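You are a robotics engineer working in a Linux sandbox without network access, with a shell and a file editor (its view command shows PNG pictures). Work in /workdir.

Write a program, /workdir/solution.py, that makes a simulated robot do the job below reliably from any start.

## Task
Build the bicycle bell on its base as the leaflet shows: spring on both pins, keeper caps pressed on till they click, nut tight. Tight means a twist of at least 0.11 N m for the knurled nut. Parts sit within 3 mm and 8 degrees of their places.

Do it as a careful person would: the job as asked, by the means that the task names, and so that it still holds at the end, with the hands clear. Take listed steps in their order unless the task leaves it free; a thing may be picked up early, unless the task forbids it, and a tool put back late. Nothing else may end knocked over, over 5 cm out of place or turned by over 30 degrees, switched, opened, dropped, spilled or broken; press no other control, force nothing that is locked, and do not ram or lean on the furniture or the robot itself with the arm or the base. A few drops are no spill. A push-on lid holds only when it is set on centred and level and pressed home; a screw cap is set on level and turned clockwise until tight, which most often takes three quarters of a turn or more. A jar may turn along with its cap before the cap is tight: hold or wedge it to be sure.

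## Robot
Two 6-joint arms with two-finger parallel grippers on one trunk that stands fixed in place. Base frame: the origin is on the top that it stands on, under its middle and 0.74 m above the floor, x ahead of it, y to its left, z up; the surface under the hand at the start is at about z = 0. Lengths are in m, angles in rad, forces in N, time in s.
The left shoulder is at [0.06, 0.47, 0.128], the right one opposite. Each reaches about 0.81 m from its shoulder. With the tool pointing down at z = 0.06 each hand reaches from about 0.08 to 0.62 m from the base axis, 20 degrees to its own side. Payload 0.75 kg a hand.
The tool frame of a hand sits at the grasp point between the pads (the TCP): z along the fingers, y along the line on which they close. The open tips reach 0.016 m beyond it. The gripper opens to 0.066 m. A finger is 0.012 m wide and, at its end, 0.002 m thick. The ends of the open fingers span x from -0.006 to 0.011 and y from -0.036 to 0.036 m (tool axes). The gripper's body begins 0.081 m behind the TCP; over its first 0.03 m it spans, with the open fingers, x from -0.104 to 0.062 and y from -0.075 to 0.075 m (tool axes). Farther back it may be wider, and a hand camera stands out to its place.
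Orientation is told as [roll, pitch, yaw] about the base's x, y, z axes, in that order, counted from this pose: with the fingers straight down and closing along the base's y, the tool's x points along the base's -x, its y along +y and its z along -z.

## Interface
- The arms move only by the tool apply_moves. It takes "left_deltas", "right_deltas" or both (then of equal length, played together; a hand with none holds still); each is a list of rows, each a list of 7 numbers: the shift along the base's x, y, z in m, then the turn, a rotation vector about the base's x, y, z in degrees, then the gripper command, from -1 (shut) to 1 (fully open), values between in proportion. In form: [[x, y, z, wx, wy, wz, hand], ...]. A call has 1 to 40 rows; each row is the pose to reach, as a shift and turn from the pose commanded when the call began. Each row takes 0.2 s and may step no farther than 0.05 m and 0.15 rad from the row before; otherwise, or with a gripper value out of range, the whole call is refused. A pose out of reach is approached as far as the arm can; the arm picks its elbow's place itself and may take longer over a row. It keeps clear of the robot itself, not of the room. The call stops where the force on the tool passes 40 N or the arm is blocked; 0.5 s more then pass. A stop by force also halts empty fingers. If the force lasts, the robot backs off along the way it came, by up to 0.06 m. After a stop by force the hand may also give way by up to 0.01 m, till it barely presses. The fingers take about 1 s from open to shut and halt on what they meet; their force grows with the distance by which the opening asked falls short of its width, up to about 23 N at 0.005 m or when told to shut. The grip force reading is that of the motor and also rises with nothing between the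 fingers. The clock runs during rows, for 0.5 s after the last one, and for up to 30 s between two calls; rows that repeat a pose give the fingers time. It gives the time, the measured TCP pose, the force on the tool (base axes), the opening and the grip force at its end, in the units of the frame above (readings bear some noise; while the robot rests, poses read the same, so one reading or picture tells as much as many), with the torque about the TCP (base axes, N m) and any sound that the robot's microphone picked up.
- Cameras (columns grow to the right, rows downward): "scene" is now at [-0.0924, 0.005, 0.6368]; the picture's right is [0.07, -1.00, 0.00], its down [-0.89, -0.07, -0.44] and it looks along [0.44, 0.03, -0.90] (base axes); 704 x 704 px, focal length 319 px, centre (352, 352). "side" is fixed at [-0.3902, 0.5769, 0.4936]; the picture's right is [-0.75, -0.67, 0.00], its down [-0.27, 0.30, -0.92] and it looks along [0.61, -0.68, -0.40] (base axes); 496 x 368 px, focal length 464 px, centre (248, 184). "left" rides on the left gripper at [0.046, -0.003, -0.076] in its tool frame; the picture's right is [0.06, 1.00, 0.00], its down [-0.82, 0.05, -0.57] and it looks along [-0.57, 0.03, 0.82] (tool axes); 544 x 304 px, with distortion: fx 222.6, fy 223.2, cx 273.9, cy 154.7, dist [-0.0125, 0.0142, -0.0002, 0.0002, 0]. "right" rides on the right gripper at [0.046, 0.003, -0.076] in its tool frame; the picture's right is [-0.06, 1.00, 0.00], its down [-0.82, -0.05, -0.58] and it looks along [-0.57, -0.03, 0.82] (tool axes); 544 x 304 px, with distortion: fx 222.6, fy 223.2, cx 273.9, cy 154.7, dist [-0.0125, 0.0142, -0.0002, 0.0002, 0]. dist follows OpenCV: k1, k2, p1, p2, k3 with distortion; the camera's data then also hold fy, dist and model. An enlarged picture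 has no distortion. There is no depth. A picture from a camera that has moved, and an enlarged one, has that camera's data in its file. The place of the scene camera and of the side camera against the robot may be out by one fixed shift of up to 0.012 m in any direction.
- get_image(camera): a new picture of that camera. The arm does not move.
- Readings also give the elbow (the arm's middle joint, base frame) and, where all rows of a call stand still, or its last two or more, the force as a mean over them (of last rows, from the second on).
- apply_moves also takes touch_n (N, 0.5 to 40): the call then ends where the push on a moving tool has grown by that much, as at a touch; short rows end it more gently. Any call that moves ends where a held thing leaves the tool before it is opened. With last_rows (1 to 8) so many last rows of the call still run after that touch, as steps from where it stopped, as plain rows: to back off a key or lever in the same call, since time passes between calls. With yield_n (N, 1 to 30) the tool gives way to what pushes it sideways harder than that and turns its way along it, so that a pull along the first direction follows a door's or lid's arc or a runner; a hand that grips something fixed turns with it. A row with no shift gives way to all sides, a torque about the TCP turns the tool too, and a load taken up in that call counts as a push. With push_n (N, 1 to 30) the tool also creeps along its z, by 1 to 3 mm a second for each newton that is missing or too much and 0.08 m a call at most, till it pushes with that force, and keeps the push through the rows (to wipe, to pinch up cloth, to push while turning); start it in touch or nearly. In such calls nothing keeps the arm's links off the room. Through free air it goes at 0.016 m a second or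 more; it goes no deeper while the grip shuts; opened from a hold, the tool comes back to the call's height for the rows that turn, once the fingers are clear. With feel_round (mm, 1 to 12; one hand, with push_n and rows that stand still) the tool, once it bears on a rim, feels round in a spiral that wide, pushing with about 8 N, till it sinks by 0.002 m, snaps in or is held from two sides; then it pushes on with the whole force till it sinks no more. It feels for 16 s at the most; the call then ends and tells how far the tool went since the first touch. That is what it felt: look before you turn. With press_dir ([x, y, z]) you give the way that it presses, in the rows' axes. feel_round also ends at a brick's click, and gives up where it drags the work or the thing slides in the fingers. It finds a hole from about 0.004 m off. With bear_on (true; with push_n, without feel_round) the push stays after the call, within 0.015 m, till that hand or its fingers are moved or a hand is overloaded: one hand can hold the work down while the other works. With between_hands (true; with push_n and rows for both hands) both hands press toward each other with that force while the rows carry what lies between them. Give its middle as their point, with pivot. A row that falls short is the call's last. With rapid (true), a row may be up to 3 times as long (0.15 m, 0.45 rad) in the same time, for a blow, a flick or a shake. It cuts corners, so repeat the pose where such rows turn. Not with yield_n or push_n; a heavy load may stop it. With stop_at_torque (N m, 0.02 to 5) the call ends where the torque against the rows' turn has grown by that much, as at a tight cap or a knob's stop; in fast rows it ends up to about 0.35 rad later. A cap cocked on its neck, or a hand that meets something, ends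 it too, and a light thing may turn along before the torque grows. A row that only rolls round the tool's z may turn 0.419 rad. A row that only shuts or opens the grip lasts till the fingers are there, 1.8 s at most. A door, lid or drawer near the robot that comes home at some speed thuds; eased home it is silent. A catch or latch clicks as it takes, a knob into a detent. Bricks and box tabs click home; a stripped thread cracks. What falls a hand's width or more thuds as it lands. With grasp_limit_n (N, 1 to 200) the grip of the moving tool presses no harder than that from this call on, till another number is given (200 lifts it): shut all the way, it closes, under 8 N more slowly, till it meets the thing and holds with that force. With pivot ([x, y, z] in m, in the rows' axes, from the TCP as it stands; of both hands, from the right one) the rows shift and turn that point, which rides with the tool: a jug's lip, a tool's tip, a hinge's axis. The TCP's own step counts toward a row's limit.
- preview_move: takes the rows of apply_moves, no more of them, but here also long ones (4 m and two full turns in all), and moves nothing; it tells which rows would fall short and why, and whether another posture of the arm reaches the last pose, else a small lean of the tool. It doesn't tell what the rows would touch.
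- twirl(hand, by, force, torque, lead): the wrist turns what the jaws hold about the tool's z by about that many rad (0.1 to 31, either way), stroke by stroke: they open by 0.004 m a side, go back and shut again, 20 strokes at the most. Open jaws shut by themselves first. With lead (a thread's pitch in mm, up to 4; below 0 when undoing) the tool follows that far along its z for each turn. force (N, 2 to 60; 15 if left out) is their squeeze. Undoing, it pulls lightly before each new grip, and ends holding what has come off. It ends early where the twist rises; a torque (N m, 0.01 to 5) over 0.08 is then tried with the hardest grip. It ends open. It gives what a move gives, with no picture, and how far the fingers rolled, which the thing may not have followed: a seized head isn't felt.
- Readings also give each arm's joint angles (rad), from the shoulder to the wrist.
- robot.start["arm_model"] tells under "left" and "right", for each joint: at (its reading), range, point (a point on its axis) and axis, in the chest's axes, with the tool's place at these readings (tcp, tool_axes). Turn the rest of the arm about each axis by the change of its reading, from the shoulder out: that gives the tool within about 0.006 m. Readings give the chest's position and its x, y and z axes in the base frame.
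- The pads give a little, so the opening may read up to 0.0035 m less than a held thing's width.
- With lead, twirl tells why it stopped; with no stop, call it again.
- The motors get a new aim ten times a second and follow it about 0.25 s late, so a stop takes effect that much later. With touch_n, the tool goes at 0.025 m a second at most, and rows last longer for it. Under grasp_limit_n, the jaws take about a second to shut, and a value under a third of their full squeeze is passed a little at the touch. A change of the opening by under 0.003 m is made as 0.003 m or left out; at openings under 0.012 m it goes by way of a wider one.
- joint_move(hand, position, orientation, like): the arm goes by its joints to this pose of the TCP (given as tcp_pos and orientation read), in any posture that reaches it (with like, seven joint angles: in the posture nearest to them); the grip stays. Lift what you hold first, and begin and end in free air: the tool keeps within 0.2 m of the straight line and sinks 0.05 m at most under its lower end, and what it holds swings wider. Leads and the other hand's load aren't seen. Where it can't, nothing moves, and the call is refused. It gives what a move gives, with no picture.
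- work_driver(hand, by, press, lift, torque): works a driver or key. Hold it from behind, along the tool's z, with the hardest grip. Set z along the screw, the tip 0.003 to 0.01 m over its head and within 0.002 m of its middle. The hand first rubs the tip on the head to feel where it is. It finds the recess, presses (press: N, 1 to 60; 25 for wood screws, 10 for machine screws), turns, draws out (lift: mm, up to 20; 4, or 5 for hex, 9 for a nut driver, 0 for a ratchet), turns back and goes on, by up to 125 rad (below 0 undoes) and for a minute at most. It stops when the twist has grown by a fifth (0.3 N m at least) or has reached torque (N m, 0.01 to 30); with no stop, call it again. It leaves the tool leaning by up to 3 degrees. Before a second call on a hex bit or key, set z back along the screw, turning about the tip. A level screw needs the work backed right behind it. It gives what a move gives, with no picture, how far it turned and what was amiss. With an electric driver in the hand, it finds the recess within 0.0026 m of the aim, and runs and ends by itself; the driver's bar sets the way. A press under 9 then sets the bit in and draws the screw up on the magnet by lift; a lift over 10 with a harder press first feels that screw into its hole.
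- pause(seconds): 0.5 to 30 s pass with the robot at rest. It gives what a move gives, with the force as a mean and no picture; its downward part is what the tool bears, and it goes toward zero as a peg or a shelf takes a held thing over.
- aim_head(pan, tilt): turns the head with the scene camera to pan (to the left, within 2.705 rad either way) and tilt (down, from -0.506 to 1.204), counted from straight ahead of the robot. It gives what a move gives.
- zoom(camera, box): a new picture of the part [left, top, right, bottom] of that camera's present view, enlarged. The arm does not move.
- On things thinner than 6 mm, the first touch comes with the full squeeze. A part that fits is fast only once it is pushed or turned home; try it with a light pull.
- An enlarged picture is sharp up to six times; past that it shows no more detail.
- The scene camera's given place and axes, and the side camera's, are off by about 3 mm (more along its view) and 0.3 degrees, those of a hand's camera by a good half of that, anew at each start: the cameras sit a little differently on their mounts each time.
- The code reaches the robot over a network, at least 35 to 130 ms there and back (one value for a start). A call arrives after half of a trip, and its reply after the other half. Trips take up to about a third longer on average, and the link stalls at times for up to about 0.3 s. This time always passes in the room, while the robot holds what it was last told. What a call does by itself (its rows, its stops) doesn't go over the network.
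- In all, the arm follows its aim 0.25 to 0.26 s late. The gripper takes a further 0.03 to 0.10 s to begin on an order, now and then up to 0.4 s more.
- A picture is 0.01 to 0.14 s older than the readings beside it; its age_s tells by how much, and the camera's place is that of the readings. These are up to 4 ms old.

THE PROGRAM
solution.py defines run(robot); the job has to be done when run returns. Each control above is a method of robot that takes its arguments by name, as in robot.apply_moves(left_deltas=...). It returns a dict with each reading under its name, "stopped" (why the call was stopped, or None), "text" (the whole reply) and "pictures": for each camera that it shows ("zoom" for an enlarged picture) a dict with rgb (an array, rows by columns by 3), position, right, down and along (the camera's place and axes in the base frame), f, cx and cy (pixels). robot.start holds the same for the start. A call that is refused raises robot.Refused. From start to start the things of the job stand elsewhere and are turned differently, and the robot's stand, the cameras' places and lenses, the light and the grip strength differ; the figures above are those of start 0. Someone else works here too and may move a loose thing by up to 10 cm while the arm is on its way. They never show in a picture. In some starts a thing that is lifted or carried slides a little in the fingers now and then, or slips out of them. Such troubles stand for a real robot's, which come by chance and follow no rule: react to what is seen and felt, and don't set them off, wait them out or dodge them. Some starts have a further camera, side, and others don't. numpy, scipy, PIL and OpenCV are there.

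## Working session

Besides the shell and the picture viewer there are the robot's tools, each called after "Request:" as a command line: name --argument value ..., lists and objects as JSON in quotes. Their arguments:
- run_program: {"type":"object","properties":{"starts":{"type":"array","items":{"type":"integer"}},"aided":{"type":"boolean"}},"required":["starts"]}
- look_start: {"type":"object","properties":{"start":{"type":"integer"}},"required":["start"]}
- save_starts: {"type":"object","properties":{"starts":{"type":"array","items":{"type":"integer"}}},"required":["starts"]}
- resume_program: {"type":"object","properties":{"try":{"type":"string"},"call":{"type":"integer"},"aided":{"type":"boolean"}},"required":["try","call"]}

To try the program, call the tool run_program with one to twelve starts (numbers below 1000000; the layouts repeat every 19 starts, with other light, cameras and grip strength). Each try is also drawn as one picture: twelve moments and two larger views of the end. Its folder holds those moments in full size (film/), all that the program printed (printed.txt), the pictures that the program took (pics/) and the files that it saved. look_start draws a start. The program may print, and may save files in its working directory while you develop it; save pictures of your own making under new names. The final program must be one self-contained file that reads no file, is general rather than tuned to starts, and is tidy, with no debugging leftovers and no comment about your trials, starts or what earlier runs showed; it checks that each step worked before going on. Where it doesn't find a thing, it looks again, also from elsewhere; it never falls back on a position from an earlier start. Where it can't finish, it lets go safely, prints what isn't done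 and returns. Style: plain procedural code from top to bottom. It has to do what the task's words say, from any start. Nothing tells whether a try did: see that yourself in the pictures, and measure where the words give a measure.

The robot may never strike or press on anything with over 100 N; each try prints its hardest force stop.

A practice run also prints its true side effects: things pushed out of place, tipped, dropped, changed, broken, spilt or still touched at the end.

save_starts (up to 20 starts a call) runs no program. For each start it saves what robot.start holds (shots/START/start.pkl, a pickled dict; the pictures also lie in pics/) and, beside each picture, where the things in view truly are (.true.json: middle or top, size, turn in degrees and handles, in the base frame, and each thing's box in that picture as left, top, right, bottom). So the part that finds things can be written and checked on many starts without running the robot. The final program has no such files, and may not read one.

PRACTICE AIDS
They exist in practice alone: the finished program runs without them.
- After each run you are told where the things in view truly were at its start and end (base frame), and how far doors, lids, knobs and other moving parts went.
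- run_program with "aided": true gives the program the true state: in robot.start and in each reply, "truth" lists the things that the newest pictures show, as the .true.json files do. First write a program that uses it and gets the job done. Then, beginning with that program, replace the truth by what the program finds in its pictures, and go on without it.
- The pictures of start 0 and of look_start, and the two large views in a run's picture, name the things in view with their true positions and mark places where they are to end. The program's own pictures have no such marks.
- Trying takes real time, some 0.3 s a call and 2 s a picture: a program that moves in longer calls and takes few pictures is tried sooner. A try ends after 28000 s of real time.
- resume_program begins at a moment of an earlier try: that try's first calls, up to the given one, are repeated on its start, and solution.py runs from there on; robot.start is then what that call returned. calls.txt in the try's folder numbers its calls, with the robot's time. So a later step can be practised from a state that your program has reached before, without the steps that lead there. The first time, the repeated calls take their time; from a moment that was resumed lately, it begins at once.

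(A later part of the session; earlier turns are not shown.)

```bash
cd /workdir; cat src/00_head.py src/10_geom.py src/20_shapes.py
```

```text
import itertools
import math

import cv2
import numpy as np
from scipy.spatial import ConvexHull
from scipy.spatial.transform import Rotation

MM = 0.001



class Mishap(Exception):
    """A step did not work."""


def require(condition, complaint):
    if not condition:
        raise Mishap(complaint)

# ---------------------------------------------------------------- poses

def turn(vector):
    """Rotation matrix of a rotation vector."""
    return cv2.Rodrigues(np.asarray(vector, float))[0]


def turn_of(matrix):
    """Rotation vector of a rotation matrix."""
    return Rotation.from_matrix(matrix[:3, :3]).as_rotvec()


def pose(position=(0, 0, 0), rotation=None):
    result = np.eye(4)
    result[:3, 3] = position
    if rotation is not None:
        result[:3, :3] = rotation
    return result


def spun(x=0.0, y=0.0, z=0.0):
    """Pose that only turns, by a rotation vector in degrees."""
    return pose(rotation=turn(np.radians([x, y, z])))


def inverse(frame):
    return pose(-frame[:3, :3].T @ frame[:3, 3], frame[:3, :3].T)


def carry(frame, points):
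    return np.asarray(points) @ frame[:3, :3].T + frame[:3, 3]


def shifted(frame, shift):
    return pose(frame[:3, 3] + shift, frame[:3, :3])


def nudged(frame, step):
    """The frame shifted and turned about its own origin, in the outer axes."""
    return pose(frame[:3, 3] + step[:3], turn(step[3:]) @ frame[:3, :3])


def gap(start, end):
    """The step with which nudged() takes start to end."""
    return np.r_[end[:3, 3] - start[:3, 3], turn_of(end[:3, :3] @ start[:3, :3].T)]


def norm(vector):
    return float(np.linalg.norm(vector))


def unit(vectors):
    return vectors / (np.linalg.norm(vectors, axis=-1, keepdims=True) + 1e-12)


def lean_of(frame):
    """Angle in degrees between the frame's z and straight up."""
    return math.degrees(math.acos(np.clip(frame[2, 2], -1, 1)))


def yaw_of(frame):
    return math.degrees(math.atan2(frame[1, 0] - frame[0, 1], frame[0, 0] + frame[1, 1]))


def wrapped(angle, period=360.0):
    return (angle + period / 2) % period - period / 2


# ---------------------------------------------------------------- shapes
# A shape holds points on its sharp edges (with tangents), cones and smooth hulls whose
# outlines depend on the view, and convex solids for hiding and collision. Sizes are given in mm.

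def new_shape(step=0.6):
    return dict(step=step, points=[], tangents=[], probes=[], cones=[], hulls=[], solids=[])


def add_edge(shape, points, tangents, probes):
    shape["points"].append(points * MM)
    shape["tangents"].append(unit(tangents))
    shape["probes"].append(probes * MM)


def add_solid(shape, corners):
    corners = np.asarray(corners, float) * MM
    hull, middle = ConvexHull(corners), corners.mean(0)
    radius = np.linalg.norm(corners - middle, axis=1).max()
    spacing = np.clip(radius / 10, 1.2 * MM, 10 * MM)
    skin = np.concatenate([np.linspace(corners[a], corners[b], int(norm(corners[a] - corners[b]) / spacing) + 2)
                           for face in hull.simplices for a, b in zip(face, np.roll(face, 1))])
    skin = skin[np.unique(np.round(skin / spacing), axis=0, return_index=True)[1]]
    shape["solids"].append(dict(planes=np.unique(hull.equations.round(7), axis=0), corners=corners, skin=skin,
                                middle=middle, radius=radius))


def round_points(x, y, radius, z, count, start=0.0, end=360.0):
    angles = np.radians(start + (end - start) * (np.arange(count) + 0.5) / count)
    return np.c_[x + radius * np.cos(angles), y + radius * np.sin(angles), np.full(count, z)]


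def add_circle(shape, x, y, radius, z, side=0, start=0.0, end=360.0):
    """A round edge; side is +1 for an upper edge, -1 for a lower one and 0 for a bore's mouth."""
    count = max(12, int(math.radians(end - start) * round(radius) / shape["step"]))
    points = round_points(x, y, radius, z, count, start, end)
    outward = unit(points - [x, y, z])
    probes = points + 0.2 * (outward - [0, 0, side]) if side else points + [0, 0, 1e3]
    add_edge(shape, points, np.cross([0, 0, 1], outward), probes)


def add_line(shape, start, end, probe=(0, 0, 1e3)):
    start, end = np.asarray(start, float), np.asarray(end, float)
    count = max(1, int(round(norm(end - start)) / shape["step"]))
    points = start + (end - start) * ((np.arange(count) + 0.5) / count)[:, None]
    add_edge(shape, points, np.tile(end - start, (count, 1)), points + probe)


def add_lathe(shape, x, y, profile):
    """A turned body; the profile lists (radius, height) from the bottom up."""
    for index, (radius, z) in enumerate(profile):
        rises = index + 1 < len(profile) and profile[index + 1][1] > z
        add_circle(shape, x, y, radius, z, -1 if rises else 1)
        if rises:
            upper, top = profile[index + 1]
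            shape["cones"].append((np.eye(3), *np.array([x, y, radius, z, upper, top]) * MM))
            add_solid(shape, np.r_[round_points(x, y, radius, z, 16), round_points(x, y, upper, top, 16)])


def add_tube(shape, radius, start, end, z):
    """A cylinder that lies along x."""
    axes = np.array([[0, 1, 0], [0, 0, 1], [1, 0, 0]], float)
    shape["cones"].append((axes, *np.array([0, z, radius, start, radius, end]) * MM))
    add_solid(shape, np.r_[round_points(0, z, radius, start, 12), round_points(0, z, radius, end, 12)] @ axes)


def add_prism(shape, outline, bottom, top, solid=True, posts=True):
    """An upright prism over a counter-clockwise outline."""
    outline = np.asarray(outline, float)
    for here, there in zip(outline, np.roll(outline, -1, 0)):
        outward = 0.2 * unit(np.array([there[1] - here[1], here[0] - there[0]]))
        add_line(shape, [*here, top], [*there, top], [*outward, -0.2])
        add_line(shape, [*here, bottom], [*there, bottom], [*outward, 0.2])
        if posts:
            add_line(shape, [*here, bottom], [*here, top], [*outward, 0])
    if solid:
        add_solid(shape, [[*corner, z] for corner in outline for z in (bottom, top)])


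def add_smooth(shape, profile):
    """A smooth convex turned body, of which only the outline shows."""
    shape["hulls"].append(np.concatenate([round_points(0, 0, r, z, 120) for r, z in profile]) * MM)
    add_solid(shape, np.concatenate([round_points(0, 0, r - 0.2, z, 16) for r, z in profile[::2]]))


def bar(angle, near, far, half, half_far=None):
    """Outline of a bar that points away from the origin at an angle in degrees."""
    half_far = half if half_far is None else half_far
    corners = np.array([[near, -half], [far, -half_far], [far, half_far], [near, half]])
    return corners @ spun(z=angle)[:2, :2].T


def box(left, right, front, back):
    return [[left, front], [right, front], [right, back], [left, back]]


def teeth(count, root, tip, phase, foot=0.33, crest=0.12):
    offsets = np.array([-foot, -crest, crest, foot])
    angles = ((np.arange(count)[:, None] + offsets) * 2 * np.pi / count).ravel() + math.radians(phase)
    return np.tile([root, tip, tip, root], count)[:, None] * np.c_[np.cos(angles), np.sin(angles)]


def depth_in(solid, points):
    """How deep each point lies in the solid; negative outside."""
    return -(points @ solid["planes"][:, :3].T + solid["planes"][:, 3]).max(1)


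def finish(shape):
    """Joins the edge lists and drops the edges that a neighbouring solid makes flush."""
    points, tangents, probes = (np.concatenate(shape[key]) for key in ("points", "tangents", "probes"))
    keep = np.ones(len(points), bool)
    for solid in shape["solids"]:
        keep &= depth_in(solid, probes) < 0
    shape.update(points=points[keep], tangents=tangents[keep], probes=None)
    return shape


def hidden(shape, frame, eye, points, slack=0.0):
    """Which of the points the shape at this frame hides from the eye."""
    local = inverse(frame)
    eye, points = carry(local, eye), carry(local, points)
    rays = unit(eye - points)
    points = points + 0.3 * MM * rays
    result = np.zeros(len(points), bool)
    for solid in shape["solids"]:
        apart = np.linalg.norm(np.cross(solid["middle"] - points, rays), axis=1)
        near = np.flatnonzero((apart < solid["radius"] + slack) & ~result)
        if len(near):
            normals = solid["planes"][:, :3].T
            outside = points[near] @ normals + solid["planes"][:, 3] + 0.04 * MM - slack
            rates = rays[near] @ normals
            reach = -outside / np.where(np.abs(rates) < 1e-9, 1e-9, rates)
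            enters = np.where(rates < -1e-9, reach, 0).max(1).clip(0)
            leaves = np.where(rates >= -1e-9, reach, np.inf).min(1)
            result[near] = enters < leaves
    return result


def outlines(shape, eye):
    """Points and tangents of all edges and outlines for an eye in the shape's own frame."""
    points, tangents = [shape["points"]], [shape["tangents"]]
    for axes, x, y, r0, z0, r1, z1 in shape["cones"]:
        ex, ey, ez = axes @ eye
        cosine = (r0 + (r1 - r0) * (ez - z0) / (z1 - z0)) / max(math.hypot(ex - x, ey - y), 1e-9)
        if abs(cosine) < 0.98:
            count = max(1, int(round((z1 - z0) / MM) / shape["step"]))
            for sign in (-1, 1):
                angle = math.atan2(ey - y, ex - x) + sign * math.acos(cosine)
                c, s = math.cos(angle), math.sin(angle)
                low, high = np.array([[x + r0 * c, y + r0 * s, z0], [x + r1 * c, y + r1 * s, z1]]) @ axes
                points.append(low + (high - low) * ((np.arange(count) + 0.5) / count)[:, None])
                tangents.append(np.tile(unit(high - low), (count, 1)))
    for cloud in shape["hulls"]:
        along = unit(cloud.mean(0) - eye)
        first = unit(np.cross(along, [0.31, 0.95, 0.02]))
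        angles = np.linspace(0, 2 * np.pi, 120, endpoint=False)[:, None]
        ways = np.cos(angles) * first + np.sin(angles) * np.cross(along, first)
        flat = (cloud - eye) / ((cloud - eye) @ along)[:, None]
        points.append(cloud[(flat @ ways.T).argmax(0)])
        tangents.append(np.cross(along, ways))
    return np.concatenate(points), np.concatenate(tangents)

# The bell's frame: origin in the middle of the dish's floor, x toward the stand's blue block.
DISH_HEIGHT = 78 * MM
SHOULDER_HEIGHT, POST_HEIGHT = 33 * MM, 52 * MM
LEVER_PIN, GEAR_PIN, SPRING_PIN = (-23.0, -2.0), (0.0, 20.5), (17.0, -20.0)
PIN_ON_LEVER = (7.2, -15.4)


def add_pin(shape, x, y, radius, bottom, top):
    add_lathe(shape, x, y, [(radius, bottom), (radius, top - 1.5), (radius / 2, top)])


def with_bore(shape, radius):
    """Finishes a part with a blind bore in its underside, which tells which way up it lies."""
    bore = new_shape(0.4)
    add_circle(bore, 0, 0, radius, 0)
    add_circle(shape, 0, 0, radius, 0)
    return dict(finish(shape), bore=dict(finish(bore), solids=shape["solids"]))


def add_post(shape):
    add_lathe(shape, 0, 0, [(4.5, 0), (4.5, 32.3), (4.0, 33)])
    add_lathe(shape, 0, 0, [(2.5, 33), (2.5, 50.7), (1.5, 51.9)])


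def post_shape():
    shape = new_shape(0.9)
    add_post(shape)
    return finish(shape)


def add_dish(shape):
    add_lathe(shape, 0, 0, [(37, -3), (37, 0)])
    start, end = 230.0, 545.0
    for radius, z in ((37, 4), (35.5, 4), (35.5, 0)):
        add_circle(shape, 0, 0, radius, z, 0, start, end)
    angles = np.linspace(start, end, 19)
    for first, second in zip(angles, angles[1:]):
        feet = [bar(angle, 0, radius, 0)[1] for angle in (first, second) for radius in (35.95, 37.3)]
        add_solid(shape, [[*foot, z] for foot in feet for z in (-0.5, 4)])
    for angle in (start, end):
        inner, outer = bar(angle, 35.5, 37, 0)[:2]
        add_line(shape, [*inner, 4], [*outer, 4])
        add_line(shape, [*outer, 0], [*outer, 4])
    add_post(shape)
    add_pin(shape, *LEVER_PIN, 2.0, 0, 9.2)
    add_pin(shape, *GEAR_PIN, 2.0, 0, 9.2)
    add_lathe(shape, *SPRING_PIN, [(3.6, 0), (3.6, 2.6)])
    add_pin(shape, *SPRING_PIN, 1.5, 2.6, 8.5)


def dish_shape():
    shape = new_shape(0.9)
    add_dish(shape)
    return finish(shape)


def stand_shape():
    shape = new_shape(1.5)
    add_dish(shape)
    add_tube(shape, 11, -42, 80, -16)
    add_prism(shape, box(51, 73, -17, 17), -72, -1)
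    add_prism(shape, box(23, 101, -44, 44), -78, -72)
    shape["solids"][-1]["flat"] = True
    for x, y in box(30, 94, -37, 37):
        add_lathe(shape, x, y, [(4.3, -72), (4.3, -71.5)])
    return finish(shape)


def lever_shape():
    shape = new_shape(0.6)
    add_lathe(shape, 0, 0, [(6, 0), (6, 8.5)])
    add_circle(shape, 0, 0, 2.2, 8.5)
    for angle, length in ((228.0, 35.2), (295.1, 17.0)):
        outline = bar(angle, 0, length, 3.85)
        add_prism(shape, outline, 0, 2.5, posts=False)
        add_lathe(shape, *outline[1:3].mean(0), [(3.85, 0), (3.85, 2.5)])
    add_pin(shape, *PIN_ON_LEVER, 1.5, 2.5, 8.5)
    add_prism(shape, bar(54.1, 3, 26.8, 0.8, 6.7), 0, 2.5, posts=False)
    add_prism(shape, bar(228.0, 31.7, 48.6, 2.4), 1.0, 16)
    return finish(shape)


def spring_shape():
    shape = new_shape(0.4)
    for x in (-16.6, 16.6):
        add_circle(shape, x, 0, 3.3, 0.4)
        add_circle(shape, x, 0, 2.25, 0.4)
        add_solid(shape, np.r_[round_points(x, 0, 3.3, -0.4, 12), round_points(x, 0, 3.3, 0.4, 12)])
    add_tube(shape, 2.8, -11, 11, 0)
    return dict(finish(shape), step=1.8)


def gear_shape():
    shape = new_shape(0.5)
    add_prism(shape, teeth(22, 11.43, 13.14, 0, 0.4, 0.13), 4.0, 8.5, solid=False, posts=False)
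    add_circle(shape, 0, 0, 2.2, 8.5)
    add_solid(shape, np.r_[round_points(0, 0, 12, 4.3, 22), round_points(0, 0, 12, 8.5, 22)])
    add_solid(shape, np.r_[round_points(0, 0, 5, 0, 12), round_points(0, 0, 5, 4.3, 12)])
    add_circle(shape, 0, 0, 2.2, 0)
    return finish(shape)


def rotor_shape(rings=(), caps=()):
    """The rotor, with rings and caps on the pins at the given x. Its rings are loose, so they only hide things."""
    shape = new_shape(0.6)
    add_solid(shape, np.r_[round_points(0, 0, 7.3, 0, 12), round_points(0, 0, 7.3, 9, 12)])
    add_lathe(shape, 0, 0, [(7, 9), (7, 26)])
    add_circle(shape, 0, 0, 4.8, 26)
    add_prism(shape, bar(0, -21, 21, 4), 10.5, 13.5, posts=False)
    for x in (-21, 21):
        add_lathe(shape, x, 0, [(7.5, 10.5), (7.5, 13.5)])
        if x in rings:
            add_solid(shape, np.r_[round_points(x, 0, 9.6, 13.3, 16), round_points(x, 0, 9.6, 16.5, 16)])
        if x in caps:
            add_lathe(shape, x, 0, [(6, 17.5), (6, 24.5), (5, 25.5)])
        else:
            add_lathe(shape, x, 0, [(2.7, 16.5 if x in rings else 13.5), (2.7, 17.5)])
            add_pin(shape, x, 0, 2.0, 17.5, 23)
    return finish(shape)


def ring_shape():
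    shape = new_shape(0.5)
    add_lathe(shape, 0, 0, [(9, 0.3), (9, 2.7), (8.7, 3)])
    add_circle(shape, 0, 0, 3.5, 3)
    return finish(shape)


def cap_shape():
    shape = new_shape(0.4)
    add_lathe(shape, 0, 0, [(6, 0), (6, 7), (5, 8)])
    return with_bore(shape, 2.2)


def dome_shape():
    shape = new_shape(0.8)
    add_smooth(shape, [(40, 0)] + [(40 * math.cos(a), 3 + 23 * math.sin(a))
                                   for a in np.radians([0, 10, 20, 30, 40, 50, 60, 73])])
    add_lathe(shape, 0, 0, [(12, 25), (12, 34), (11, 35)])
    add_circle(shape, 0, 0, 2.8, 35)
    return finish(shape)


def crown_shape():
    """The top of the seated dome's knob, with the end of the post."""
    shape = new_shape(1.0)
    add_lathe(shape, 0, 0, [(12, 33), (12, 34), (11, 35)])
    shape["points"], shape["tangents"], shape["probes"] = (shape[key][1:] for key in ("points", "tangents", "probes"))
    shape["step"] = 0.25
    add_circle(shape, 0, 0, 2.8, 35)
    add_lathe(shape, 0, 0, [(2.5, 35), (2.5, 40.7), (1.5, 41.9)])
    return finish(shape)


def nut_shape():
    shape = new_shape(0.5)
    add_lathe(shape, 0, 0, [(8, 0), (8, 9)])
    add_smooth(shape, [(7.3 * math.cos(a), 9 + 4.8 * math.sin(a)) for a in np.radians([0, 15, 30, 45, 60, 75, 88])])
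    return with_bore(shape, 2.6)


def finger_corners(opening, side, back):
    """The corners of a finger's cross-section so many mm behind its tip, in the grip frame."""
    inner, outer = opening / MM / 2 + 0.1 * back, opening / MM / 2 + 1.75 + 0.42 * back
    near, far = 4.92 + 0.21 * back, -4.92 - 0.37 * back
    return np.array([[x, side * y, -back] for x, y in ((near, inner), (near, outer), (far, outer), (far, inner))])


def fingers_shape(opening):
    """Both fingers in the grip frame: the tool's axes, with the origin midway between the tips."""
    shape = new_shape(0.7)
    for side in (-1, 1):
        tip, middle = finger_corners(opening, side, 0), finger_corners(opening, side, 26)
        for index in range(4):
            add_line(shape, tip[index], tip[index - 1])
            add_line(shape, tip[index], middle[index])
        add_solid(shape, np.r_[tip, finger_corners(opening, side, 70)])
    return finish(shape)



BOARD_TOP = 14 * MM


def board_shape(pegs, marks):
    """A board with its pegs (x, y, radius, top) and the four places that stand out on it."""
    shape = new_shape(3.0)
    add_prism(shape, box(-105, 105, -95, 95), 0, BOARD_TOP / MM, posts=False)
    shape["solids"][-1]["flat"] = True
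    for x, y, radius, top in pegs:
        add_lathe(shape, x, y, [(radius, BOARD_TOP / MM), (radius, top)])
    shape["marks"] = np.array(marks) * MM
    return finish(shape)


def gear_board_shape():
    rests = [(x, 45, 2.0, 22) for x in range(38, 63, 4)]
    pegs = [(-40, 45, 8.5, 23), (-57, 26, 4.5, 23), (-55, -50, 8, 23), (35, -50, 9, 19), (35, -50, 4, 32)]
    return board_shape(pegs + rests, [(-50, 34), (50, 45), (-55, -50), (35, -50)])


def dome_board_shape():
    pegs = [(-70, -55, 7.5, 23), (-15, -55, 7.5, 23), (35, -55, 5, 20), (80, -55, 5, 20)]
    return board_shape(pegs, [peg[:2] for peg in pegs])


def leaflet_shape():
    """A wedge, with the origin in the middle of its front foot and x pointing into it."""
    shape = new_shape(10)
    add_line(shape, [0, -210, 1], [0, 210, 1])
    add_solid(shape, [[x, y, z] for x, z in ((0, 0), (195, 0), (195, 270), (180, 270)) for y in (-210, 210)])
    return finish(shape)


def new_part(kind, shape, colour, width, band, floor, entry, period=0.0, **more):
    """A part and its way of being held (all in mm).

    The fingers close on the width around the height band, with their tips no lower than floor.
    Its bore meets the pin at the height entry above its seat. It looks the same after a turn by period,
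    which is 0 if it is round. Its seat lies on its host, or else in the dish; rest is its place on a board.
    It is let go at the height drop above its seat, or up to slack higher."""
    corners = np.concatenate([solid["corners"] for solid in shape["solids"]])
    middle = (corners.min(0) + corners.max(0)) / 2
    return {"kind": kind, "name": kind, "shape": shape, "colour": colour, "width": width * MM, "band": band * MM,
            "floor": floor * MM, "entry": entry * MM, "period": period, "corners": corners, "middle": middle,
            "radius": np.linalg.norm(corners - middle, axis=1).max(),
            "host": None, "rest": None, "drop": 0.4 * MM, "slack": 2.5 * MM, "squeeze": 200,
            "frame": None, "sure": False, "built": False, "fast": False, "decoys": [], **more}


def parts_in_order():
    """The parts in the order of the leaflet."""
    lever = new_part("lever", lever_shape(), "red", 12, 6.3, 3.4, 9.2, 360, seat=(*LEVER_PIN, 0), rest=(0, -40, 45, 23),
                     slack=4 * MM)
    spring = new_part("spring", spring_shape(), "grey", 39.8, 0, -1.8, 5.4, 180, host=lever, rest=(0, 50, 45, 25),
                      drop=2.6 * MM, squeeze=6)
    gear = new_part("gear", gear_shape(), "grey", 25.5, 6.3, 3.6, 9.2, 360 / 22, seat=(*GEAR_PIN, 0), rest=(0, -55, -50, 23),
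                    slack=4 * MM)
    rotor = new_part("rotor", rotor_shape(), "blue", 14, 21, 15.5, 52, 180, seat=(0, 0, 0), slack=0.012)
    rings = [new_part("ring", ring_shape(), "grey", 18, 1.5, -1.5, 9.5, name=name + " ring", host=rotor,
                      seat=(x, 0, 13.5), rest=(1, peg, -55, 23)) for name, x, peg in (("first", -21, -70), ("second", 21, -15))]
    caps = [new_part("cap", cap_shape(), "grey", 12, 4.5, 2.0, 5.5, name=name + " cap", host=rotor,
                     seat=(x, 0, 17.5), rest=(1, peg, -55, 20)) for name, x, peg in (("first", -21, 35), ("second", 21, 80))]
    dome = new_part("dome", dome_shape(), "gold", 24, 30.5, 27, 17, seat=(0, 0, 10), slack=6 * MM)
    nut = new_part("nut", nut_shape(), "grey", 16, 5, 1.5, 7, host=dome, seat=(0, 0, 35), drop=4.8 * MM)
    return [lever, spring, gear, rotor, *rings, *caps, dome, nut]
```

```bash
cd /workdir; cat src/30_fit.py src/40_arm.py
```

```text
# ---------------------------------------------------------------- fitting shapes to pictures

def prepared(picture):
    """Adds the camera's pose and the colour gradients to a picture."""
    axes = np.array([picture["right"], picture["down"], picture["along"]]).T
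    view = dict(picture, frame=pose(picture["position"], Rotation.from_matrix(axes).as_matrix()))
    smooth = cv2.GaussianBlur(picture["rgb"].astype(np.float32), (0, 0), 0.9)
    gain = 1.0 / (cv2.blur(smooth.mean(2), (9, 9)) + 60.0)[..., None]
    view["smooth"] = smooth
    view["gx"] = cv2.Sobel(smooth, cv2.CV_32F, 1, 0, scale=0.125) * gain
    view["gy"] = cv2.Sobel(smooth, cv2.CV_32F, 0, 1, scale=0.125) * gain
    view["grain"] = max(0.003, float(np.median(np.sqrt((view["gx"][::3, ::3] ** 2).sum(2)))))
    return view


def project(view, points):
    local = carry(inverse(view["frame"]), points)
    return local[..., :2] / local[..., 2:].clip(1e-3) * view["f"] + [view["cx"], view["cy"]] - 0.5


def sight(view, pixels):
    """Directions of the lines of sight through pixels."""
    flat = (np.asarray(pixels, float) + 0.5 - [view["cx"], view["cy"]]) / view["f"]
    return unit(np.concatenate([flat, np.ones_like(flat[..., :1])], -1) @ view["frame"][:3, :3].T)


def at_height(view, pixels, height):
    rays, eye = sight(view, pixels), view["frame"][:3, 3]
    return eye + rays * (height - eye[2]) / rays[..., 2:]


def seen_edges(shape, frame, view, covers=(), border=2):
    """The shape's edge points that show in a view: their numbers, places, pixels and normals."""
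    eye = view["frame"][:3, 3]
    points, tangents = outlines(shape, carry(inverse(frame), eye))
    points, tangents = carry(frame, points), tangents @ frame[:3, :3].T
    pixels = project(view, points)
    ways = project(view, points + 0.1 * MM * tangents) - pixels
    height, width = view["rgb"].shape[:2]
    lengths = np.linalg.norm(ways, axis=1) * np.linalg.norm(points - eye, axis=1) / (0.1 * MM * view["f"])
    keep = np.flatnonzero((pixels > border).all(1) & (pixels < [width - 1 - border, height - 1 - border]).all(1)
                          & (lengths > 0.3))
    keep = keep[~hidden(shape, frame, eye, points[keep])]
    for cover, place, slack in covers:
        keep = keep[~hidden(cover, place, eye, points[keep], slack)]
    return keep, points[keep], pixels[keep], unit(ways[keep]) @ [[0, 1], [-1, 0]]


def edge_peaks(view, pixels, normals, reach):
    """Offsets and strengths (0 to 1) of the picture's edges along each normal."""
    steps = np.arange(-reach - 1, reach + 2, dtype=np.float32)
    ways = normals @ [[0, -1], [1, 0]]
    spots = (pixels[:, None] + steps[None, :, None] * normals[:, None]).astype(np.float32)
    gx = gy = 0
    for slide in (-1.5, 0.0, 1.5):
        grid = spots + (slide * ways[:, None]).astype(np.float32)
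        gx = gx + cv2.remap(view["gx"], grid, None, cv2.INTER_LINEAR) / 3
        gy = gy + cv2.remap(view["gy"], grid, None, cv2.INTER_LINEAR) / 3
    across = np.linalg.norm(gx * normals[:, None, :1] + gy * normals[:, None, 1:], axis=2)
    along = np.linalg.norm(gx * ways[:, None, :1] + gy * ways[:, None, 1:], axis=2)
    before, here, after = across[:, :-2], across[:, 1:-1], across[:, 2:]
    offsets = steps[1:-1] + 0.5 * (before - after) / np.minimum(before - 2 * here + after, -1e-9)
    excess = (here - 2.0 * along[:, 1:-1] - view["grain"]).clip(0)
    peaks = (here > before) & (here >= after)
    return np.where(peaks, offsets, 0), peaks * excess / (excess + 0.012)


def edge_slopes(view, origin, points, normals):
    """How each edge moves along its normal, in pixels, when the shape is nudged."""
    local = carry(inverse(view["frame"]), points)
    slopes = np.c_[normals, -(normals * local[:, :2]).sum(1) / local[:, 2]] * view["f"] / local[:, 2:]
    slopes = slopes @ view["frame"][:3, :3].T
    return np.c_[slopes, np.cross(points - origin, slopes)]


def spread(across, up, tilt, yaw):
    """Covariance of a pose from spreads in mm and degrees."""
    return np.diag(np.r_[np.array([across, across, up]) * MM, np.radians([tilt, tilt, yaw])] ** 2)


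def refine(shape, frame, views, prior, covariance, covers=(), widths=(4.0, 2.0, 1.0, 0.7)):
    """Pulls the shape's edges onto the pictures' edges. Gives the frame, the match and its covariance."""
    stiffness = np.linalg.inv(covariance)
    match, hessian = 0.0, stiffness
    for width in widths:
        found = []
        for view in views:
            _, points, pixels, normals = seen_edges(shape, frame, view, covers)
            if len(points):
                found.append((edge_slopes(view, frame[:3, 3], points, normals),
                              *edge_peaks(view, pixels, normals, int(2.5 * width + 1.5))))
        if sum(len(item[0]) for item in found) < 12:
            return frame, 0.0, covariance
        slopes, offsets, strengths = (np.concatenate(items) for items in zip(*found))
        step, off_prior = np.zeros(6), gap(prior, frame)
        for _ in range(5):
            misses = offsets - (slopes @ step)[:, None]
            pulls = strengths * np.exp(-0.5 * (misses / width) ** 2)
            totals = pulls.sum(1)
            aims = (pulls * offsets).sum(1) / (totals + 1e-9)
            weights = totals / (totals + 0.3) * min(0.5, 100 / len(slopes)) / width ** 2
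            hessian = slopes.T @ (weights[:, None] * slopes) + stiffness
            step = np.linalg.solve(hessian, slopes.T @ (weights * aims) - stiffness @ off_prior)
        match = float(pulls.max(1).mean())
        frame = nudged(frame, step)
    return frame, match, np.linalg.inv(hessian)


def edge_maps(view):
    """For each of twelve directions, how strong an edge lies near each pixel."""
    if "maps" not in view:
        gx, gy = view["gx"], view["gy"]
        xx, xy, yy = (gx * gx).sum(2), (gx * gy).sum(2), (gy * gy).sum(2)
        view["maps"] = []
        for angle in np.arange(12) * np.pi / 12:
            c, s = math.cos(angle), math.sin(angle)
            across = (c * c * xx + 2 * c * s * xy + s * s * yy).clip(0)
            excess = (np.sqrt(across) - 1.5 * np.sqrt((xx + yy - across).clip(0)) - 1.5 * view["grain"]).clip(0)
            near = cv2.GaussianBlur(cv2.dilate(excess / (excess + 0.015), np.ones((3, 3), np.uint8)), (0, 0), 1.0)
            view["maps"].append(near - 0.6 * cv2.blur(near, (21, 21)))
    return view["maps"]


def slide(shape, frame, view, reach, covers=(), count=1):
    """Slides the shape's edges over the picture, up to reach pixels. Gives the best scores and pixel shifts."""
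    _, _, pixels, normals = seen_edges(shape, frame, view, covers, border=-reach // 2)
    if len(pixels) < 12:
        return []
    chosen = np.linspace(0, len(pixels) - 1, min(len(pixels), 300)).astype(int)
    bins = np.round(np.arctan2(normals[chosen, 1], normals[chosen, 0]) * 12 / np.pi).astype(int) % 12
    maps, (height, width) = edge_maps(view), view["rgb"].shape[:2]
    scores = np.zeros((2 * reach + 1, 2 * reach + 1), np.float32)
    for (u, v), index in zip(np.round(pixels[chosen]).astype(int) - reach, bins):
        left, top = max(u, 0), max(v, 0)
        right, bottom = min(u + 2 * reach + 1, width), min(v + 2 * reach + 1, height)
        if right > left and bottom > top:
            scores[top - v:bottom - v, left - u:right - u] += maps[index][top:bottom, left:right]
    best = []
    for _ in range(count):
        _, score, _, spot = cv2.minMaxLoc(scores)
        best.append((score / len(chosen), np.array(spot) - reach))
        cv2.circle(scores, spot, 6, -1e3, -1)
    return best


def moved_in_view(frame, view, shift, covariance):
    """The likeliest shift of the frame that moves its image by so many pixels."""
    origin = frame[:3, 3]
    start, eye = project(view, origin), view["frame"][:3, 3]
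    ray = sight(view, start + shift)
    stiffness = np.linalg.inv(covariance[:3, :3])
    return shifted(frame, eye + ray * (ray @ stiffness @ (origin - eye)) / (ray @ stiffness @ ray) - origin)


def fits_near(shape, guesses, views, covariance, reach, covers=(), tries=3):
    """The likeliest fits near the guessed frames, searched within reach (m) in the first view."""
    view, starts = views[0], []
    for guess in guesses:
        pixels = int(np.clip(reach * view["f"] / norm(guess[:3, 3] - view["frame"][:3, 3]), 3, 200))
        for score, shift in slide(shape, guess, view, pixels, covers, 2):
            starts.append((score, moved_in_view(guess, view, shift, covariance)))
    starts.sort(key=lambda item: -item[0])
    return [refine(shape, start, views, start, covariance, covers)
            for score, start in starts[:tries] if score >= 0.6 * starts[0][0]] or [(guesses[0], 0.0, covariance)]


def locate(*arguments):
    """The best of those fits: its frame, its match and its covariance."""
    return max(fits_near(*arguments), key=lambda item: item[1])


# ---------------------------------------------------------------- moving the arms
# Friction and gravity keep the tool some millimetres off its command. The offset is steady while
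# the tool goes down, so exact places are reached from above, and each hand learns its offset on the way.

JOINTS = [0, 1, 3, 4, 5, 6]
DOWN = np.diag([-1.0, 1.0, -1.0])
UP = np.array([0.0, 0.0, 1.0])
FULL_OPENING = 0.066
JOINT_PLAY = np.array([0.0, 0.015, 0.009, 0.0, 0.004, 0.0])


def new_hand(robot, name):
    model = robot.start["arm_model"][name]
    at, points = np.array(model["at"])[JOINTS], np.array(model["point"])[JOINTS]
    upper = points[2] - points[1]
    side = 1 if name == "left" else -1
    hand = dict(
        robot=robot, name=name, side=side, grip=1.0, held=None, parked=False,
        shoulder=points[1] + robot.start["chest position"], sense=np.sign(model["axis"][0][2]),
        links=(norm(upper), norm(points[4] - points[2]), norm(model["tcp"] - points[4])),
        bend=math.atan2(np.cross(model["axis"][1], UP) @ upper, upper[2]) - at[1],
        limits=np.array(model["range"])[JOINTS],
        lead=np.zeros(6), play=np.zeros(3), waist_play=0.0025, clicked=False, match=0.0,
        lean=np.eye(3), offset=np.zeros(3), at_bell=np.zeros(3), tips=np.array([0, 0, 0.016]))
    take_readings(hand, robot.start)
    hand["command"] = hand["read"].copy()
    return hand


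def arm_pose(hand, angles):
    """The tool's pose, the elbow and the wrist at these joint angles."""
    upper, fore, tool = hand["links"]
    waist = turn([0, 0, hand["sense"] * angles[0]])
    elbow = hand["shoulder"] + upper * (waist @ turn([0, angles[1] + hand["bend"], 0]))[:, 2]
    axes = waist @ turn([0, angles[1] + angles[2], 0])
    wrist = elbow + fore * axes[:, 2]
    axes = axes @ turn([0, 0, hand["sense"] * angles[3]]) @ turn([0, angles[4], 0]) @ turn([0, 0, hand["sense"] * angles[5]])
    return pose(wrist + tool * axes[:, 2], axes), elbow, wrist


def arm_angles(hand, frame):
    """Joint angles for a tool pose; out of reach, the arm is stretched toward it."""
    upper, fore, tool = hand["links"]
    x, y, z = frame[:3, 3] - tool * frame[:3, 2] - hand["shoulder"]
    fold = math.acos(min(1.0, (x * x + y * y + z * z - upper ** 2 - fore ** 2) / (2 * upper * fore)))
    lift = math.atan2(math.hypot(x, y), z) - math.atan2(fore * math.sin(fold), upper + fore * math.cos(fold))
    waist = math.atan2(y, x)
    rest = (turn([0, 0, waist]) @ turn([0, lift + fold, 0])).T @ frame[:3, :3]
    return np.array([hand["sense"] * waist, lift - hand["bend"], fold + hand["bend"],
                     hand["sense"] * math.atan2(rest[1, 2], rest[0, 2]), math.acos(np.clip(rest[2, 2], -1, 1)),
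                     hand["sense"] * math.atan2(rest[2, 1], -rest[2, 0])])


def strain(hand, angles):
    """How awkward a posture is: 0 when easy, infinite where the arm cannot work."""
    spare = np.minimum(angles - hand["limits"][:, 0], hand["limits"][:, 1] - angles).min()
    if spare < 0.05 or angles[2] < 0.6 or angles[4] < 0.4 or abs(angles[3]) > 1.5:
        return math.inf
    return 4 * max(0, 1.05 - angles[2]) + 4 * max(0, 0.25 - spare) + 2 * max(0, 0.8 - angles[4]) + 0.3 * abs(angles[3])


def take_readings(hand, reply):
    name = hand["name"]
    hand["read"] = pose(reply[name + "_tcp_pos"],
                        Rotation.from_euler("xyz", reply[name + "_orientation"]).as_matrix() @ DOWN)
    hand["opening"] = reply[name + "_gripper_width"]
    hand["reply"] = reply
    hand["clicked"] |= any("heard" in line and ("snap" in line or "click" in line) for line in reply["text"].splitlines())
    trace_reply(reply)


def facing(hand, frame):
    """The turn of the waist toward a frame."""
    return turn(UP * math.atan2(*(frame[:3, 3] - hand["shoulder"])[1::-1]))


def true_tool(hand):
    """The tool's pose, corrected by what the hand's camera has shown."""
    waist = facing(hand, hand["read"])
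    return pose(hand["read"][:3, 3] + hand["offset"], waist @ hand["lean"] @ waist.T @ hand["read"][:3, :3])


def correct(hand, seen, true):
    """Mends the hand's pose so that what its camera has shown at one frame lies at the true one."""
    tool, waist = true @ inverse(seen) @ true_tool(hand), facing(hand, hand["read"])
    hand["offset"] = tool[:3, 3] - hand["read"][:3, 3]
    hand["lean"] = waist.T @ tool[:3, :3] @ hand["read"][:3, :3].T @ waist


def grip_frame(hand):
    """The tool's axes, with the origin midway between the fingertips."""
    return true_tool(hand) @ pose(hand["tips"])


def as_read(hand, frame):
    """The tool pose that the readings show when the fingertips are at this frame."""
    tool = shifted(frame @ pose(-hand["tips"]), -hand["offset"])
    waist = facing(hand, tool)
    return pose(tool[:3, 3], waist @ hand["lean"].T @ waist.T @ tool[:3, :3])


def play(hand, steps, **options):
    """Plays rows that are given as steps from the commanded pose. Tells whether they were in reach."""
    rows = np.c_[steps[:, :3], np.degrees(steps[:, 3:]), np.full(len(steps), hand["grip"])]
    reply = hand["robot"].apply_moves(**{hand["name"] + "_deltas": rows.tolist()}, **options)
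    hand["command"], hand["parked"] = nudged(hand["command"], steps[-1]), False
    take_readings(hand, reply)
    if reply["stopped"]:
        hand["lead"] = np.zeros(6)
    elif "out of reach" not in reply["text"]:
        return True
    hand["command"], hand["play"] = nudged(hand["read"], hand["lead"]), np.zeros(3)
    require(not reply["stopped"] or "torque grew" in reply["stopped"], reply["stopped"])
    return False


def send(hand, commands, **options):
    """Plays commanded tool poses, with as many rows between them as the step limits need."""
    poses, last = [], hand["command"]
    for command in commands:
        step = gap(last, command)
        count = max(1, math.ceil(norm(step[:3]) / 0.045), math.ceil(norm(step[3:]) / 0.14))
        poses += [nudged(last, step * (index + 1) / count) for index in range(count)]
        last = command
    while poses:
        steps = np.array([gap(hand["command"], item) for item in poses[:40]])
        count = len(steps) if np.linalg.norm(steps[:, 3:], axis=1).max() < 2.8 else 19
        if not play(hand, steps[:count], **options):
            return False
        poses = poses[count:]
    return True


def roll(hand, angle, **options):
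    """Rolls the wrist alone, clockwise as seen from the arm. Tells whether it went all the way."""
    angles = np.linspace(0, angle, math.ceil(abs(angle) / 0.39) + 1)[1:, None] if angle else np.zeros((1, 1))
    return play(hand, angles * np.r_[0, 0, 0, hand["command"][:3, 2]], **options)


def anchor(hand):
    """In free air, makes the command exactly what it is thought to be."""
    angles = Rotation.from_matrix(hand["command"][:3, :3] @ DOWN).as_euler("xyz")
    take_readings(hand, hand["robot"].joint_move(hand=hand["name"], position=hand["command"][:3, 3].tolist(),
                                                 orientation=angles.tolist(), like=hand["reply"][hand["name"] + "_joint angles"]))


def set_opening(hand, opening, **options):
    hand["grip"] = float(np.clip(2 * opening / FULL_OPENING - 1, -1, 1))
    send(hand, [hand["command"]], **options)


def sink(hand, frame, point=np.zeros(3), back=UP, last=2.0 * MM, guided=False, waits=0):
    """Brings the fingertips to a frame from the direction back, in shrinking steps, steering by the readings.

    Near the end it waits up to so many steps to get in line; where a pin guides the hand, it does not steer.
    Gives how far short a point of the grip frame ends."""
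    goal = carry(frame, point)
    radius = (goal - hand["shoulder"]) * [1, 1, 0]
    across = unit(np.cross(UP, radius))
    # A stretched arm sinks by more than it is told for as long as its shoulder sticks.
    swing = arm_angles(hand, shifted(hand["read"], MM * UP))[1] - arm_angles(hand, hand["read"])[1]
    excess = float(np.clip(1 + norm(radius) * swing / MM, 1, 3))
    level, step, behind, aside = None, 0.0, 0.0, 0.0
    for _ in range(30):
        here = grip_frame(hand)
        miss, askew = goal - carry(here, point), gap(here, frame)[3:]
        height = -miss @ back
        miss = miss + height * back
        stuck = level is not None and step > 0 and level - height < 0.25 * step
        behind = 0.0 if level is None else max(0.0, behind + 0.8 * step - (level - height))
        if height < 0.4 * last:
            break
        if behind > (7 * MM if guided else 0.018) and stuck:
            send(hand, [shifted(hand["command"], behind * back)])
            return height
        step = (height if height < 1.4 * last else max(last, min(0.35 * height, 6 * MM if guided else 1))) / excess
        if waits and height < 4.5 * MM and norm(miss) > 0.7 * MM:
            step, waits, stuck = 0.0, waits - 1, False
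        if 0.5 * MM < abs(aside) < 2 * MM and not guided:
            left_over = miss @ across / aside
            hand["waist_play"] *= 0.85 if left_over < -0.6 else 1.08 if left_over > 0.8 and hand["waist_play"] < 0.003 else 1
        aside = miss @ across
        gain = 0.0 if guided else 1.0 if level is None and height > 0.016 else 0.7 if height > 8 * MM else 0.5
        askew = askew * gain * (height > 8 * MM and norm(askew) > 0.006)
        play = across * hand["waist_play"] * norm(radius) * np.clip(aside / (0.8 * MM), -1, 1) * (not guided)
        # While the elbow sticks, steering along the arm would only pile up.
        steer = gain * (0.3 * miss + 0.7 * aside * across if stuck else miss)
        shift = steer - step * back + play - hand["play"] - np.cross(askew, here[:3, :3] @ (hand["tips"] + point))
        hand["play"], level = play, height
        if not send(hand, [nudged(hand["command"], np.r_[shift, askew])] * (2 if norm(shift) > 4 * MM else 1)):
            break
        hand["lead"] = np.clip(gap(hand["read"], shifted(hand["command"], -play)), -0.06, 0.06)
        trace('   sink %.1f' % (step * 1e3), np.array([unit(radius), across, UP]) @ (goal - carry(grip_frame(hand), point)) * 1e3, np.degrees(gap(grip_frame(hand), frame)[3:]))
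    return (carry(grip_frame(hand), point) - goal) @ back


def rise(hand, distance, way=UP, share=1.0):
    """Draws the hand straight back. The joints' play is taken up first, or the tool would swing aside."""
    start, angles = grip_frame(hand), arm_angles(hand, hand["read"])
    senses = np.clip((arm_angles(hand, shifted(hand["read"], MM * way)) - angles) / (0.3 * MM), -1, 1)
    play = gap(hand["read"], arm_pose(hand, angles + 2 * JOINT_PLAY * senses)[0])
    step = share * play + np.r_[2 * MM * way, 0, 0, 0]
    for _ in range(14):
        send(hand, [nudged(hand["command"], step)] * 2)
        moved = grip_frame(hand)[:3, 3] - start[:3, 3]
        done = moved @ way
        trace('   rise', moved * 1e3, np.degrees(gap(start, grip_frame(hand))[3:]), hand['reply'][hand['name'] + '_ft_force'])
        if done > distance - 2 * MM:
            break
        step = np.r_[min(distance - done, max(3 * MM, 0.8 * done)) * way - 0.7 * (moved - done * way), 0, 0, 0]
    hand["lead"], hand["play"] = np.clip(gap(hand["read"], hand["command"]), -0.06, 0.06), np.zeros(3)
    return done > 0.6 * distance


def vertical_force(hand):
    return hand["reply"][hand["name"] + "_ft_force"][2]


def press(hand, force):
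    """Presses down ever harder, till there is a click or the force is reached, and eases off again."""
    start = hand["command"]
    for _ in range(30):
        if hand["clicked"] or vertical_force(hand) > force:
            break
        step = np.clip((force - vertical_force(hand)) * 0.4 * MM, 1.5 * MM, 3.5 * MM)
        if not send(hand, [shifted(hand["command"], -step * UP)] * 2):
            break
        trace('   press', gap(start, hand['command'])[2] * 1e3, hand['read'][:3, 3] * 1e3, hand['reply'][hand['name'] + '_ft_force'])
    send(hand, [nudged(hand["command"], gap(hand["command"], start) * share) for share in (0.3, 0.6, 1, 1)])
```

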